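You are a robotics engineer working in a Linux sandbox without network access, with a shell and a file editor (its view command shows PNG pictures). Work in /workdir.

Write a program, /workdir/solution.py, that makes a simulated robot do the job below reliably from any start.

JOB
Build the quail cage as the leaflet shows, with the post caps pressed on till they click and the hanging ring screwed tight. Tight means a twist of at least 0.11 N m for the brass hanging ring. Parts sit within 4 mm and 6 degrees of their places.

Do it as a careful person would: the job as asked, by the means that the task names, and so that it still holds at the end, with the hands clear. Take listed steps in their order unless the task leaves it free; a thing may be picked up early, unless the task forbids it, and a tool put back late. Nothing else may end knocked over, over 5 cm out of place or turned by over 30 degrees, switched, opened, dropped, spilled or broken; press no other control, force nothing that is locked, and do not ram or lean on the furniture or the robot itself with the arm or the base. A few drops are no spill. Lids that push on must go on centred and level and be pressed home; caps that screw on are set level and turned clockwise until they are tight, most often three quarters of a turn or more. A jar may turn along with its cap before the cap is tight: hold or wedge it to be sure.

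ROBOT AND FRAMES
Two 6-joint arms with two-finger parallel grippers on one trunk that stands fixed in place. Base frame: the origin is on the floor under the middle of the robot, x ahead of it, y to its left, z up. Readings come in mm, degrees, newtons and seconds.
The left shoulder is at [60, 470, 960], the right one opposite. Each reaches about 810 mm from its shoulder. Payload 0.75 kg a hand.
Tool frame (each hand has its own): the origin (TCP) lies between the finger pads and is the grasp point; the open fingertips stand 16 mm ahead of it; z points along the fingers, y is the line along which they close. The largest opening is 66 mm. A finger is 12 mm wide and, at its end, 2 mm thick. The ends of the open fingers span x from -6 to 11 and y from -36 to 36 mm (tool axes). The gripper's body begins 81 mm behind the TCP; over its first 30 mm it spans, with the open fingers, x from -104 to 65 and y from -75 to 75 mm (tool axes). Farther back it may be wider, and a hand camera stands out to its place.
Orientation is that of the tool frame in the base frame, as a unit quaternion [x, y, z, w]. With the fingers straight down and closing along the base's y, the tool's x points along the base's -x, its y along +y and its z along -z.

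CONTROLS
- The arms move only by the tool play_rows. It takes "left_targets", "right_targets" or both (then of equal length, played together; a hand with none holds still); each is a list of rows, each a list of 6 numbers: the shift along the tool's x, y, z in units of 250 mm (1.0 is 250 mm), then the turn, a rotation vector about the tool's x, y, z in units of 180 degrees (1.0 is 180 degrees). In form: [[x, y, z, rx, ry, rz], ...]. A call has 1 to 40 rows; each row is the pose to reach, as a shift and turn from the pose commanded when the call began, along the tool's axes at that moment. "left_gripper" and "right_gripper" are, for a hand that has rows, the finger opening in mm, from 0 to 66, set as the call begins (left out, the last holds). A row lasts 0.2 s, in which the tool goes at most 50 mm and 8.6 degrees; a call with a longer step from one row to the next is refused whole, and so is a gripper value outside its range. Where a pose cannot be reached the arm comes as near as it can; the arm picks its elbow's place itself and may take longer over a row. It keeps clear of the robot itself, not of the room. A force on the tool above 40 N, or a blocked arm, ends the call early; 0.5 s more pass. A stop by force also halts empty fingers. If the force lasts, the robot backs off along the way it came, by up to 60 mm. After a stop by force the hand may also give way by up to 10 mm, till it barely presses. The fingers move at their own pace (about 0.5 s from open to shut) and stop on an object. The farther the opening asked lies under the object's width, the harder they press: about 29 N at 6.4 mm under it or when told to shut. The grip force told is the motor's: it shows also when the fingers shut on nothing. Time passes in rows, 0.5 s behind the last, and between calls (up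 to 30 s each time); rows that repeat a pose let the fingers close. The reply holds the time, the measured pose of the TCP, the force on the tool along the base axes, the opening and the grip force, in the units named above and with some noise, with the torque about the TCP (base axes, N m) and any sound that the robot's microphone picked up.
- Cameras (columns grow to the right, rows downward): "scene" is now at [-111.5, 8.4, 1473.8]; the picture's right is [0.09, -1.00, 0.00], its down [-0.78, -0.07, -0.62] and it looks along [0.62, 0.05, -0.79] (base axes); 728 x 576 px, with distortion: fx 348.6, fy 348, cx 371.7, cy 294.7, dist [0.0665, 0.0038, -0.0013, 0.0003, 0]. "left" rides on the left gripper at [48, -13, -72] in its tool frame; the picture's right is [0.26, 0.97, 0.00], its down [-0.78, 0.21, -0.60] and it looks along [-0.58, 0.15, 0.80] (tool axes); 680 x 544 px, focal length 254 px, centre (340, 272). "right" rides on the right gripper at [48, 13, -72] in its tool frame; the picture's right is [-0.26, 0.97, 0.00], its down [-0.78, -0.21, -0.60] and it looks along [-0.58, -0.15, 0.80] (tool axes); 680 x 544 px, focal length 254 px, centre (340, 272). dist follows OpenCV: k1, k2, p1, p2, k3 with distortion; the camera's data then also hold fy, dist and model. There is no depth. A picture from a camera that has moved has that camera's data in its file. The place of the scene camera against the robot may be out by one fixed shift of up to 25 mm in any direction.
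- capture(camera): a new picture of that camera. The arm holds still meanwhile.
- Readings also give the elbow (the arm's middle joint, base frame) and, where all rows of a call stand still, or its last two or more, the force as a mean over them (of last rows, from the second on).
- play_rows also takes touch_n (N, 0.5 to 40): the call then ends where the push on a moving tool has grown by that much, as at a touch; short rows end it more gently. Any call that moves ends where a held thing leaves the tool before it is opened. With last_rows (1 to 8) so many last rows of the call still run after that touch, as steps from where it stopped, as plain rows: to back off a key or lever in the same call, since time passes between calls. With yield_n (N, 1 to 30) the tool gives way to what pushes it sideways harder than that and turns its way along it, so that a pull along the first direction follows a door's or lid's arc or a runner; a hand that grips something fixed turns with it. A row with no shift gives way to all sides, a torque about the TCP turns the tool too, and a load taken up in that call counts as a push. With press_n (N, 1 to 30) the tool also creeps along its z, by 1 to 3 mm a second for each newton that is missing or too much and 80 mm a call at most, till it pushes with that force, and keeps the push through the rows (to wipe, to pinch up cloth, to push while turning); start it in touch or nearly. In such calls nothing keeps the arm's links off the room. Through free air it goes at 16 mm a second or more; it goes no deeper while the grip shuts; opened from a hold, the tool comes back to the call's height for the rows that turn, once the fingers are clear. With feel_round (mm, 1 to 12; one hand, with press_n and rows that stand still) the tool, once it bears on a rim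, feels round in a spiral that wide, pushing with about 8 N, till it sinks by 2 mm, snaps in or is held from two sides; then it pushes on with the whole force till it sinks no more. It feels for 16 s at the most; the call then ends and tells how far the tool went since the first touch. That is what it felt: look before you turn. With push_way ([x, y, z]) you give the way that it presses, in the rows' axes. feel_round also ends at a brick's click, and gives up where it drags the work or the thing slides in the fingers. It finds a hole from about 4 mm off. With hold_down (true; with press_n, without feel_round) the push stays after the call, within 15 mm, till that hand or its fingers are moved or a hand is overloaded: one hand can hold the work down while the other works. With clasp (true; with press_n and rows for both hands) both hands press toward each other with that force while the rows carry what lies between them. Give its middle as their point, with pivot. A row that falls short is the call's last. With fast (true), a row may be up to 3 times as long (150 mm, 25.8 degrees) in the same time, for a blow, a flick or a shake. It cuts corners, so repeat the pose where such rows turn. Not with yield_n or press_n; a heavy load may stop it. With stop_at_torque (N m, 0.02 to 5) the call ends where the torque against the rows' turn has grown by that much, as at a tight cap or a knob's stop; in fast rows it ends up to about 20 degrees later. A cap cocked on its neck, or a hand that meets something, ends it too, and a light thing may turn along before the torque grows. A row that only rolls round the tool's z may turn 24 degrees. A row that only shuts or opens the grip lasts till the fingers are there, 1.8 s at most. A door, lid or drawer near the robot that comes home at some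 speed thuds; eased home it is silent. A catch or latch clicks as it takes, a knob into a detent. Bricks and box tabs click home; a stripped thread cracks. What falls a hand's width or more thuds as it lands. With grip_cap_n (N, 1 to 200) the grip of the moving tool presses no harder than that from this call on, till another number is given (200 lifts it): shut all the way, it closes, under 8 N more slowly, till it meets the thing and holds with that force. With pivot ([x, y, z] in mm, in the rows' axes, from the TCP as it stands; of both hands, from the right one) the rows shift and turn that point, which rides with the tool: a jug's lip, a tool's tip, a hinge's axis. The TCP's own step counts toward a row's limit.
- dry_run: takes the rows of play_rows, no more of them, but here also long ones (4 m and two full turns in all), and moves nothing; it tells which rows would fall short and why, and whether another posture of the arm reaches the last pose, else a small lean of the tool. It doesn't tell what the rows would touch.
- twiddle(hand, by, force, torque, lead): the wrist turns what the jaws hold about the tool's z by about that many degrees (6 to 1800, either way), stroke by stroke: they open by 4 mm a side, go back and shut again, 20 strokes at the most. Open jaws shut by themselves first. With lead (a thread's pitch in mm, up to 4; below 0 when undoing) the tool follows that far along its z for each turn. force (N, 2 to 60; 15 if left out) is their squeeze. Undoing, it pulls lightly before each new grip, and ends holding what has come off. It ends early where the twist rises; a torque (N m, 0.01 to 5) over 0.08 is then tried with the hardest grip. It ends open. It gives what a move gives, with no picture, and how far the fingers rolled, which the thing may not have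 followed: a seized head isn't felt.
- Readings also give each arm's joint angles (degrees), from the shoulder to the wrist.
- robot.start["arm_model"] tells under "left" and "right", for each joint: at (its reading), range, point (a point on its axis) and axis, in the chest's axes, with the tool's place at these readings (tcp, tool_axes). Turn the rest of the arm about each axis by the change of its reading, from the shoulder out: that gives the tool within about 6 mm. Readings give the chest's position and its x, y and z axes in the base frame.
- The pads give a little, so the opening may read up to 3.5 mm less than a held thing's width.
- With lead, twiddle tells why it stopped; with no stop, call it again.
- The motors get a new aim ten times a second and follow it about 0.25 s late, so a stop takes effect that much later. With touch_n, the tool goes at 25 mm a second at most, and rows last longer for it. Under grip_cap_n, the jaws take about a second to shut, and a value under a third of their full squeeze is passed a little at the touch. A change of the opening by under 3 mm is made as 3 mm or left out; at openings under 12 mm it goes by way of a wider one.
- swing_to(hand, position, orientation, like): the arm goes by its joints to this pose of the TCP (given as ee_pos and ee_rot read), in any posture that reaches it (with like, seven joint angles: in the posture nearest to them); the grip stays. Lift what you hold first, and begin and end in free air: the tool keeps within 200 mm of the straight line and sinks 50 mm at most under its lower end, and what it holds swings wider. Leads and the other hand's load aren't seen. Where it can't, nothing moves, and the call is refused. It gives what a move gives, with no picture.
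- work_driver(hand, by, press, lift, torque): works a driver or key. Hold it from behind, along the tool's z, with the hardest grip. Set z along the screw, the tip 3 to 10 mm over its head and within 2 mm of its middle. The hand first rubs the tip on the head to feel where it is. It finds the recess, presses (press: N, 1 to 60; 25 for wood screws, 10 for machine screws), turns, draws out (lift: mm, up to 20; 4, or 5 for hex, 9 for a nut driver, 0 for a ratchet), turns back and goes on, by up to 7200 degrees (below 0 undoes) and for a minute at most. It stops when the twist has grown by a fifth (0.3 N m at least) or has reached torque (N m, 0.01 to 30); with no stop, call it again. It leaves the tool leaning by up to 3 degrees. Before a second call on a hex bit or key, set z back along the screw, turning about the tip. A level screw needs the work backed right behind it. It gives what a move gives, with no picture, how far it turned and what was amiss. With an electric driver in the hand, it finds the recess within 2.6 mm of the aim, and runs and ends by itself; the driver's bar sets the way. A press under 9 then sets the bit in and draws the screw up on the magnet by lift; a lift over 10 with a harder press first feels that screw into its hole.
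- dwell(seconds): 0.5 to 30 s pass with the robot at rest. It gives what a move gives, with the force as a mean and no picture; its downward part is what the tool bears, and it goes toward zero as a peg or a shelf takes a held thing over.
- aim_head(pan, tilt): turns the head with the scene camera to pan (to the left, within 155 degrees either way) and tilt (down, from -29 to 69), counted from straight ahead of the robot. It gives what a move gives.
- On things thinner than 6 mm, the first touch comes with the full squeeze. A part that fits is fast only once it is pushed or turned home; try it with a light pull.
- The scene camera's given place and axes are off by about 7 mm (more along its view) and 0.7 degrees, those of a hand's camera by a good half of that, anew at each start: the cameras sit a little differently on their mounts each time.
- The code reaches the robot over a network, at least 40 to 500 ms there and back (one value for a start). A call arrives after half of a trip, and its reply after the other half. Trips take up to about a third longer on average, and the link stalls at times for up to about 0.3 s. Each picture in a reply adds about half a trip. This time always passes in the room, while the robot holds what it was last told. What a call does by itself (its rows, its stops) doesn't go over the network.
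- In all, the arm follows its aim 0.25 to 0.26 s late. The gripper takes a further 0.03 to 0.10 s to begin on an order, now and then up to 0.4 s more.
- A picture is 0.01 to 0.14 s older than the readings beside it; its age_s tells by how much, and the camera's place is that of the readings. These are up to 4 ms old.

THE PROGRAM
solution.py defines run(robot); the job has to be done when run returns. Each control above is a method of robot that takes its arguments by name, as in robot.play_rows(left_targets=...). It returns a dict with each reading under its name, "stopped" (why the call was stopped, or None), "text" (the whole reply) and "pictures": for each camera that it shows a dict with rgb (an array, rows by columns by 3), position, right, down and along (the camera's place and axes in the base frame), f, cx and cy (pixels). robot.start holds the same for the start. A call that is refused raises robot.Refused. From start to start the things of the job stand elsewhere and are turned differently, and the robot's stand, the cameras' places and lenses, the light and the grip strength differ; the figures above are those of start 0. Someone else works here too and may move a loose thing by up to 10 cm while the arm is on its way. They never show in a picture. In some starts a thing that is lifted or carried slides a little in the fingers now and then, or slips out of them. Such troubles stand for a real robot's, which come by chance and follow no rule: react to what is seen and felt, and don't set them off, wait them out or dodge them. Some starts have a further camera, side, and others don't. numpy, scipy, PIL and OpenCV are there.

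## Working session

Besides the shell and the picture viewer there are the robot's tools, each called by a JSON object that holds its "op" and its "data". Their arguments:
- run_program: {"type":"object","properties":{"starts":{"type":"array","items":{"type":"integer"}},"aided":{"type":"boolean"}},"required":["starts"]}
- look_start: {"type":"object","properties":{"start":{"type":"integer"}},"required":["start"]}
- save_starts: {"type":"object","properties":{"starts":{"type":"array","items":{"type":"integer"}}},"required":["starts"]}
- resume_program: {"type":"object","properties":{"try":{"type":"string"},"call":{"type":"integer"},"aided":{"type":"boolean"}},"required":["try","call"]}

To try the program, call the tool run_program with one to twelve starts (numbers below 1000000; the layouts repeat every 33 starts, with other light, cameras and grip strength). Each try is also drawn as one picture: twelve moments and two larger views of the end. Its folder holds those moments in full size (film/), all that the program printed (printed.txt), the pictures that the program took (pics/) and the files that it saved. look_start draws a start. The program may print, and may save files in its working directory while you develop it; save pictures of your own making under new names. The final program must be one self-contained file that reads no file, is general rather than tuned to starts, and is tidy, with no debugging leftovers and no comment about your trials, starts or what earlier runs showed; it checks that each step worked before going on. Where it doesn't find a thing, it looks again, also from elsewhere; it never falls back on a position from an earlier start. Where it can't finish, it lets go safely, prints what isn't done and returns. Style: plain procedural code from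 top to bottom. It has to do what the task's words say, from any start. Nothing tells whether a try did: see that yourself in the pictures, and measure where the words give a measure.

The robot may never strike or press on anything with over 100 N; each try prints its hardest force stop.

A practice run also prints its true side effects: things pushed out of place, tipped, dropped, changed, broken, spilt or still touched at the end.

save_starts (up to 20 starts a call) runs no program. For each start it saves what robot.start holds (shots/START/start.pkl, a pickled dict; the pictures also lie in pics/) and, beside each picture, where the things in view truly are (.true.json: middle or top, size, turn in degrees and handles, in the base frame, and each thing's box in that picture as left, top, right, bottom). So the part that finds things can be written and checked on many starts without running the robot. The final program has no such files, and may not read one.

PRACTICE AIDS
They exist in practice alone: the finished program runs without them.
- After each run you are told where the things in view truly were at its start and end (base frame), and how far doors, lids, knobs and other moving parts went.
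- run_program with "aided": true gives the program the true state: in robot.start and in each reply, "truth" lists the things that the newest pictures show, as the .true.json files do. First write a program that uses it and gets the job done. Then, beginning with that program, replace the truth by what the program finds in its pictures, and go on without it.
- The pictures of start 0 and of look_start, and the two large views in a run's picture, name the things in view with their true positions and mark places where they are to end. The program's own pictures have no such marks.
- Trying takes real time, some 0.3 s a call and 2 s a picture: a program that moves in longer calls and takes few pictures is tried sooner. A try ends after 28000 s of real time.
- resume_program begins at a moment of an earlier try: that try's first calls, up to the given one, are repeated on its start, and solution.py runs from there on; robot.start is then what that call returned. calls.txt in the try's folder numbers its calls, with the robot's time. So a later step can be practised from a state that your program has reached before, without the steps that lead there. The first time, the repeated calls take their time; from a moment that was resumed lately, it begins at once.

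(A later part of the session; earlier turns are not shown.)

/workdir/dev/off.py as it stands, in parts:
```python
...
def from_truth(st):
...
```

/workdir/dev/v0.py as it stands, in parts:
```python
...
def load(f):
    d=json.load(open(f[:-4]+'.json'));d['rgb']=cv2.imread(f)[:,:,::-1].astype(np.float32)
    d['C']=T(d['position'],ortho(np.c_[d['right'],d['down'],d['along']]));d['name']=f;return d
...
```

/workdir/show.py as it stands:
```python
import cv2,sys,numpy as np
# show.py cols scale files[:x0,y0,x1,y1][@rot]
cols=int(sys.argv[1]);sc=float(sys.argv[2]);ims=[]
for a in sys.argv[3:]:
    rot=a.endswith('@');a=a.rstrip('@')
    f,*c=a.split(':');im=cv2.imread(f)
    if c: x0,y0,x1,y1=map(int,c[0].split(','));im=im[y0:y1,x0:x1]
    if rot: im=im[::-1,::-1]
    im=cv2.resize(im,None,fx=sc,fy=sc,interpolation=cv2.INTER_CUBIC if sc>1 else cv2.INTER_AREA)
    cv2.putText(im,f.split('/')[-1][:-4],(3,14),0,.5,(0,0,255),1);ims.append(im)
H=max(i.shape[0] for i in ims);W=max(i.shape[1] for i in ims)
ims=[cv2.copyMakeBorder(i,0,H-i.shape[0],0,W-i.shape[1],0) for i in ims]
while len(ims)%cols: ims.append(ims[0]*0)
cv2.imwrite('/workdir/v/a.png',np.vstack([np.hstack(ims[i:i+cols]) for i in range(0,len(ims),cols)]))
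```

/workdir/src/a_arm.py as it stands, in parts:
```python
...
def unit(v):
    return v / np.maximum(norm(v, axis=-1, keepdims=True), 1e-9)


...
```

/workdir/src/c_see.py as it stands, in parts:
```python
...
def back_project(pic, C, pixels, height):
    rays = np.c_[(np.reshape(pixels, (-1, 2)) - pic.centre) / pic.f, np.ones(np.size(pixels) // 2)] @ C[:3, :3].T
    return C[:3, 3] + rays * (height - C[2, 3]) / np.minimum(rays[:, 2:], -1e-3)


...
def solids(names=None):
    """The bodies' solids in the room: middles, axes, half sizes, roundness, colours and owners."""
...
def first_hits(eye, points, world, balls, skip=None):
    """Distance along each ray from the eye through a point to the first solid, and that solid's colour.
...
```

View /workdir/v/a.png

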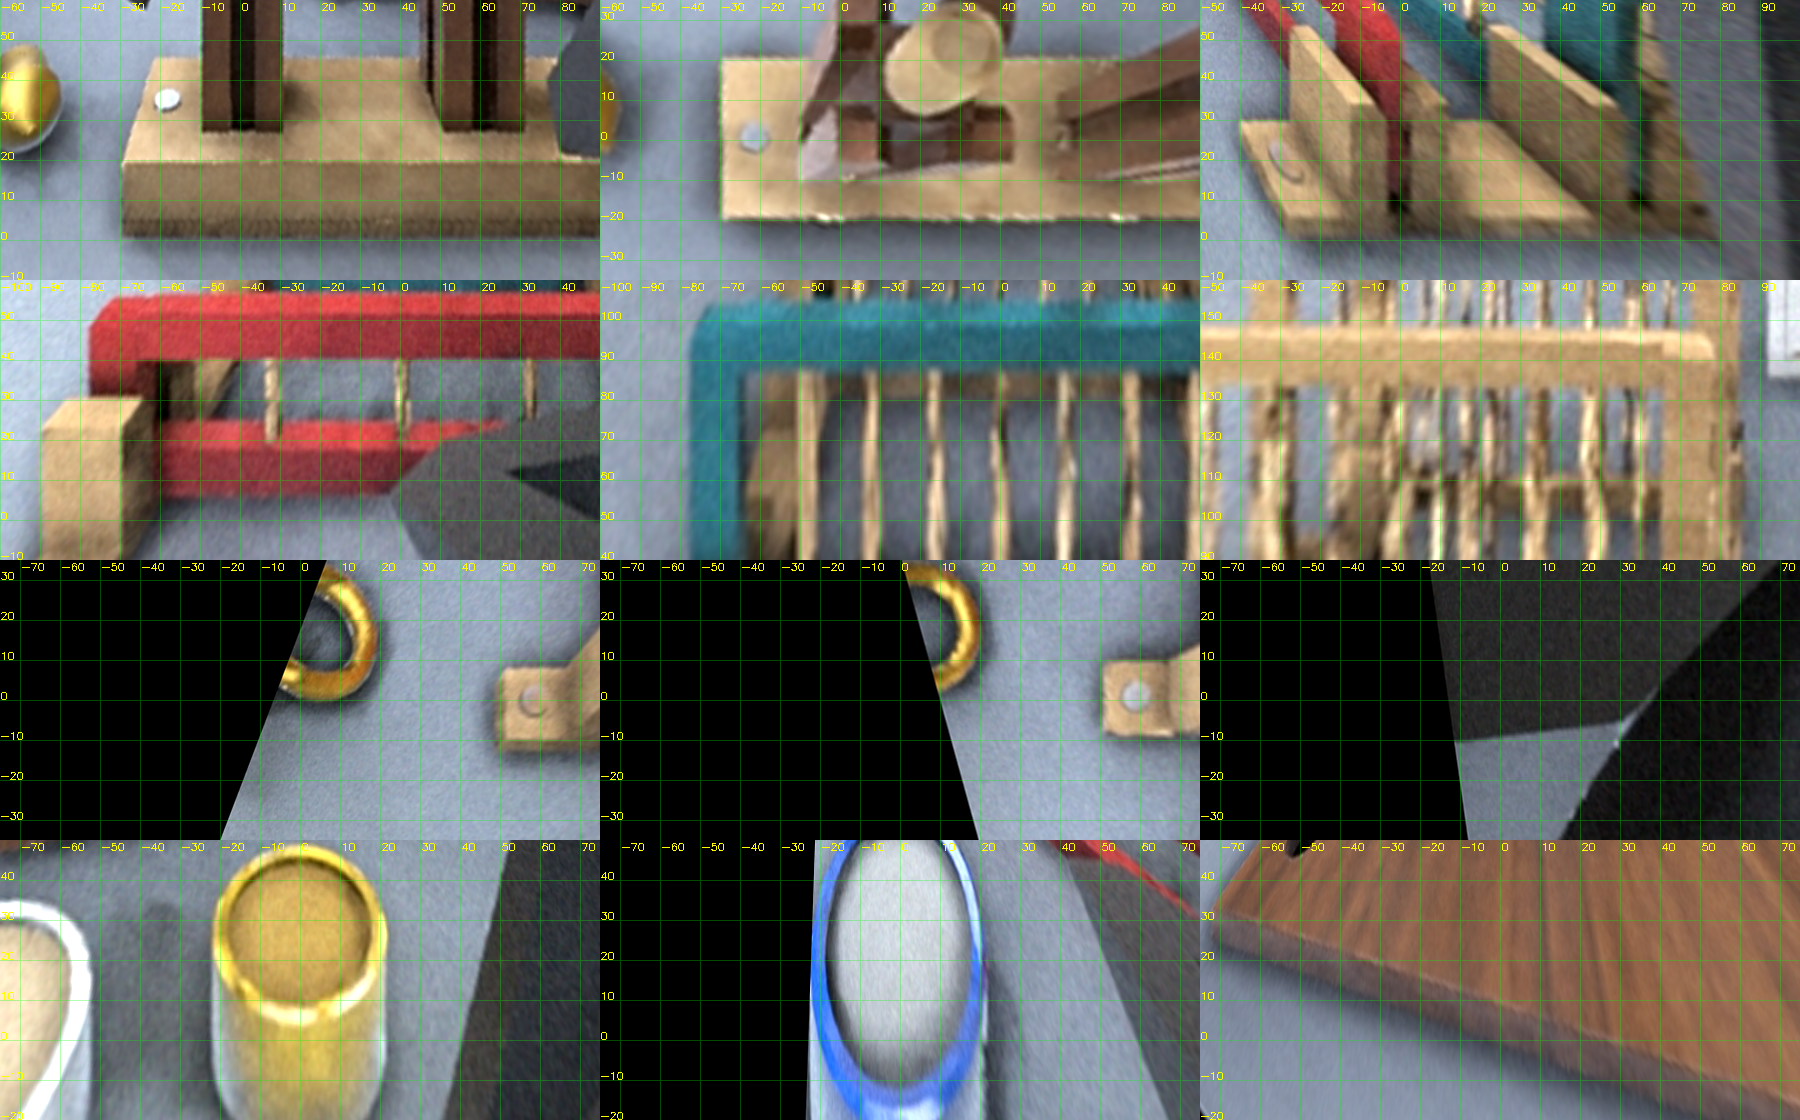

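```bash
cd /workdir; P=runs/005_start0/pics; python3 show.py 3 0.8 $P/034_right.png $P/039_right.png $P/052_right.png $P/002_left.png $P/027_right.png $P/050_right.png
```

```text
(no output)
```

View /workdir/v/a.png

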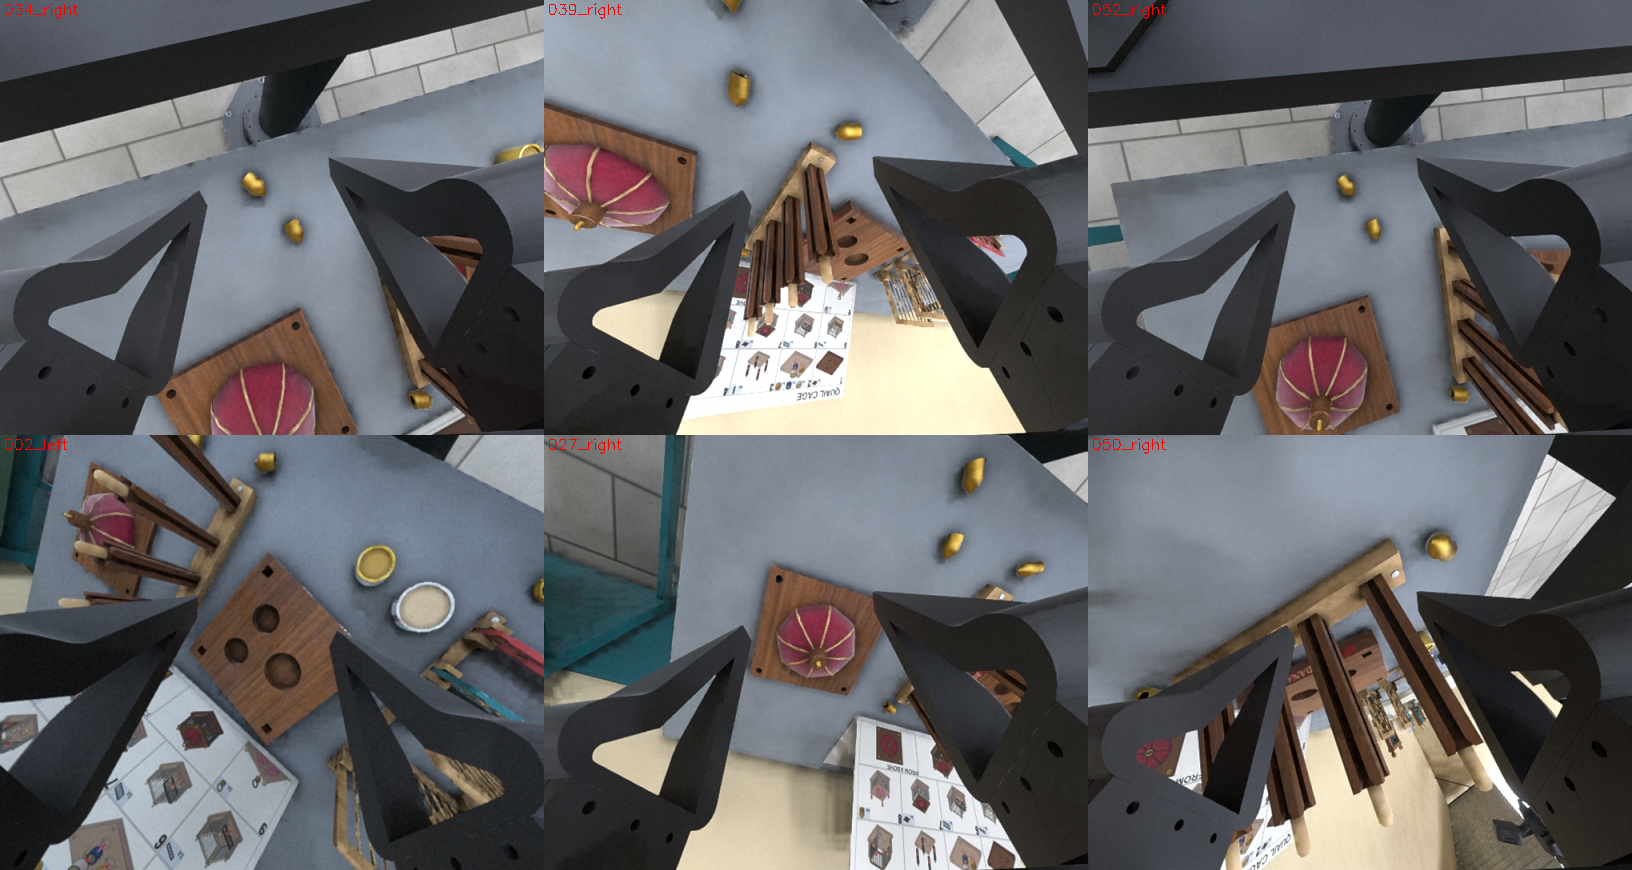

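```bash
cd /workdir; cat > dev/r1.py <<'E'
exec(open('/workdir/dev/off.py').read())
V=pickle.load(open('dev/views0.pkl','rb'))
def bp(k,u,z):return back_project(*V[k],np.array(u)/.8,z)[0]
for z in(800,830,860,880,900):print(z,'top',bp('034_right',(200,42),z),bp('052_right',(200,72),z),'bottom',bp('034_right',(200,90),z),bp('052_right',(200,107),z))
print('leaflet foot',bp('027_right',(313,283),733),bp('027_right',(279,333),733),bp('002_left',(295,335),733),bp('002_left',(140,213),733))
p,C=V['039_right']
for x in(740,760,780,800,820):
    r=np.r_[(np.array([305,393])/.8-p.centre)/p.f,1]@C[:3,:3].T;print(x,C[:3,3]+r*(x-C[0,3])/r[0])
print('table',bp('052_right',(25,184),733),bp('052_right',(400,141),733),bp('027_right',(122,292),733))
E
python3 dev/r1.py; python3 - <<'E'
import json,glob
for s in range(33):
    T=json.load(open(f'/workdir/shots/{s}/pics/000_scene.true.json'))['things']
    g=[t for t in T if 'gate' in t['name']]; f=[t for t in T if 'floor' in t['name']][0]; r=[t for t in T if 'roof' in t['name']]
    print(s,g and (g[0]['centre'][0]-360,g[0]['centre'][1]-260),f['centre'][:2],f['yaw'],r and r[0]['centre'][:2],end=' | ' if s%2==0 else '\n')
E
```

```text
800 top [ 153.58 -247.44  800.  ] [ 152.06 -285.26  800.  ] bottom [ 192.27 -261.03  800.  ] [ 189.32 -291.91  800.  ]
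830 top [ 176.77 -249.46  830.  ] [ 171.11 -281.85  830.  ] bottom [ 209.43 -260.93  830.  ] [ 203.77 -287.68  830.  ]
860 top [ 199.96 -251.47  860.  ] [ 190.16 -278.44  860.  ] bottom [ 226.59 -260.82  860.  ] [ 218.22 -283.44  860.  ]
880 top [ 215.42 -252.81  880.  ] [ 202.86 -276.17  880.  ] bottom [ 238.03 -260.76  880.  ] [ 227.85 -280.62  880.  ]
900 top [ 230.88 -254.16  900.  ] [ 215.56 -273.89  900.  ] bottom [ 249.47 -260.69  900.  ] [ 237.48 -277.8   900.  ]
leaflet foot [ 709.77 -150.19  733.  ] [ 918.22 -139.39  733.  ] [682.74 245.63 733.  ] [ 727.15 -149.12  733.  ]
740 [740.   204.48 991.51]
760 [760.   221.27 991.57]
780 [780.   238.06 991.63]
800 [800.   254.85 991.68]
820 [820.   271.64 991.74]
table [ 232.29 -543.69  733.  ] [241.81   2.12 733.  ] [ 889.96 -540.28  733.  ]
0 (0.0, 90.0) [541.0, 92.0] -9.0 [563.0, -320.0] | 1 (50.0, -60.0) [585.0, -26.0] 90.0 [550.0, -472.0]
2 (0.0, -10.0) [562.0, 17.0] 88.0 [519.0, -356.0] | 3 (0.0, -10.0) [515.0, 16.0] -82.0 [627.0, -439.0]
4 (0.0, 90.0) [507.0, 117.0] 9.0 [635.0, -317.0] | 5 (0.0, 90.0) [544.0, 98.0] 60.0 [547.0, -357.0]
6 (0.0, 90.0) [555.0, 104.0] -42.0 [447.0, -352.0] | 7 (50.0, 90.0) [613.0, 96.0] 109.0 [715.0, -297.0]
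8 (50.0, 140.0) [587.0, 157.0] 24.0 [581.0, -268.0] | 9 (0.0, 90.0) [503.0, 93.0] -82.0 [680.0, -291.0]
10 (50.0, 140.0) [598.0, 154.0] -21.0 [714.0, -214.0] | 11 (0.0, 140.0) [556.0, 118.0] 159.0 [582.0, -239.0]
12 (0.0, 40.0) [538.0, 34.0] 151.0 [576.0, -324.0] | 13 (0.0, 40.0) [559.0, 28.0] -123.0 [562.0, -341.0]
14 (0.0, -10.0) [507.0, 10.0] -159.0 [524.0, -441.0] | 15 (0.0, 90.0) [547.0, 87.0] 141.0 [542.0, -323.0]
16 (0.0, -10.0) [544.0, -16.0] 5.0 [602.0, -423.0] | 17 (0.0, 90.0) [550.0, 97.0] 148.0 [473.0, -324.0]
18 (0.0, -10.0) [554.0, 0.0] 29.0 [597.0, -380.0] | 19 (0.0, 40.0) [535.0, 48.0] 36.0 [575.0, -378.0]
20 (50.0, 140.0) [602.0, 113.0] 179.0 [623.0, -260.0] | 21 (0.0, 140.0) [482.0, 157.0] -85.0 [584.0, -225.0]
22 (0.0, -10.0) [516.0, 24.0] -94.0 [498.0, -370.0] | 23 (0.0, 90.0) [532.0, 102.0] 99.0 [593.0, -269.0]
24 (50.0, 90.0) [588.0, 107.0] -77.0 [691.0, -307.0] | 25 (0.0, 40.0) [475.0, 29.0] -95.0 [547.0, -346.0]
26 (0.0, 90.0) [537.0, 64.0] -10.0 [587.0, -317.0] | 27 (0.0, 90.0) [553.0, 92.0] 34.0 [564.0, -254.0]
28 (0.0, 90.0) [542.0, 83.0] 50.0 [653.0, -254.0] | 29 (0.0, -10.0) [488.0, 20.0] -76.0 [595.0, -424.0]
30 (0.0, 90.0) [478.0, 98.0] 98.0 [561.0, -325.0] | 31 (0.0, 90.0) [569.0, 63.0] 1.0 [495.0, -320.0]
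32 (0.0, 90.0) [544.0, 131.0] -176.0 [545.0, -357.0] | 
```

```bash
cd /workdir; cat > dev/r1.py <<'E'
exec(open('/workdir/dev/off.py').read())
V=pickle.load(open('dev/views0.pkl','rb'))
from_truth(0)
acc={}
for k,(p,C) in V.items():
    g=np.stack(np.meshgrid(np.arange(3,680,3),np.arange(3,544,3)),-1).reshape(-1,2);g=g[~p.hidden[g[:,1],g[:,0]]]
    pts=C[:3,3]+np.c_[(g-p.centre)/p.f,np.ones(len(g))]@C[:3,:3].T*100
    r,c=first_hits(C[:3,3],pts,solids(),[]);w=solids()
    P=C[:3,3]+unit(pts-C[:3,3])*np.minimum(r,1e4)[:,None]
    for i in range(len(w.middle)):
        L=np.abs((P-w.middle[i])@w.axes[i]);m=(L<w.half[i]+.2).all(1)
        for top in(0,1):
            mm=m&((L[:,2]>w.half[i][2]-.1)==top)
            if mm.sum()>25:acc.setdefault((w.owner[i].split()[0]+(' rack' if 'rack' in w.owner[i] else ''),tuple(int(a) for a in w.colour[i]),top),[]).append(np.median(p.rgb[g[mm,1],g[mm,0]],0))
for k,v in sorted(acc.items()):print(k,len(v),np.median(v,0).round(),np.std(v,0).round())
E
python3 dev/r1.py
```

```text
('blue', (55, 80, 170), 0) 5 [ 80.  90. 114.] [21. 21. 20.]
('blue', (55, 80, 170), 1) 5 [126. 135. 158.] [20. 19. 12.]
('dish', (200, 205, 215), 0) 8 [135. 143. 156.] [29. 30. 33.]
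('dish', (200, 205, 215), 1) 9 [208. 192. 166.] [20. 19. 17.]
('door', (40, 105, 118), 0) 8 [70. 94. 92.] [18. 10.  9.]
('door', (40, 105, 118), 1) 5 [ 63. 125. 142.] [15. 11. 11.]
('floor', (108, 72, 54), 0) 13 [75. 57. 48.] [23. 23. 25.]
('floor', (108, 72, 54), 1) 15 [116.  82.  65.] [13. 13. 15.]
('gate', (150, 48, 50), 0) 6 [111.  56.  58.] [12.  5.  6.]
('gate', (150, 48, 50), 1) 7 [171.  64.  67.] [12.  8.  9.]
('panel rack', (172, 140, 98), 0) 8 [86. 86. 75.] [14. 11. 16.]
('panel rack', (172, 140, 98), 1) 18 [106.  91.  75.] [17. 15. 13.]
('post', (108, 72, 54), 0) 40 [69. 51. 40.] [11. 10.  9.]
('post', (108, 72, 54), 1) 9 [86. 61. 50.] [12. 11. 10.]
('post', (172, 140, 98), 0) 16 [171. 149. 117.] [18. 17. 17.]
('post', (172, 140, 98), 1) 3 [192. 168. 135.] [36. 24. 18.]
('post rack', (172, 140, 98), 0) 14 [90. 76. 58.] [16. 13.  9.]
('post rack', (172, 140, 98), 1) 13 [133. 112.  86.] [14. 10.  8.]
('roof', (108, 72, 54), 0) 17 [67. 53. 47.] [21. 14. 12.]
('roof', (108, 72, 54), 1) 18 [102.  72.  55.] [9. 9. 9.]
('roof', (135, 45, 70), 0) 20 [111.  51.  64.] [13.  8.  9.]
('roof', (135, 45, 70), 1) 19 [121.  57.  70.] [10. 13.  9.]
('wall', (172, 140, 98), 0) 28 [119. 103.  87.] [22. 21. 19.]
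('wall', (172, 140, 98), 1) 10 [173. 149. 117.] [14. 13. 11.]
('yellow', (185, 160, 55), 0) 9 [124. 119.  89.] [27. 28. 36.]
('yellow', (185, 160, 55), 1) 10 [182. 156.  88.] [23. 20. 12.]
```

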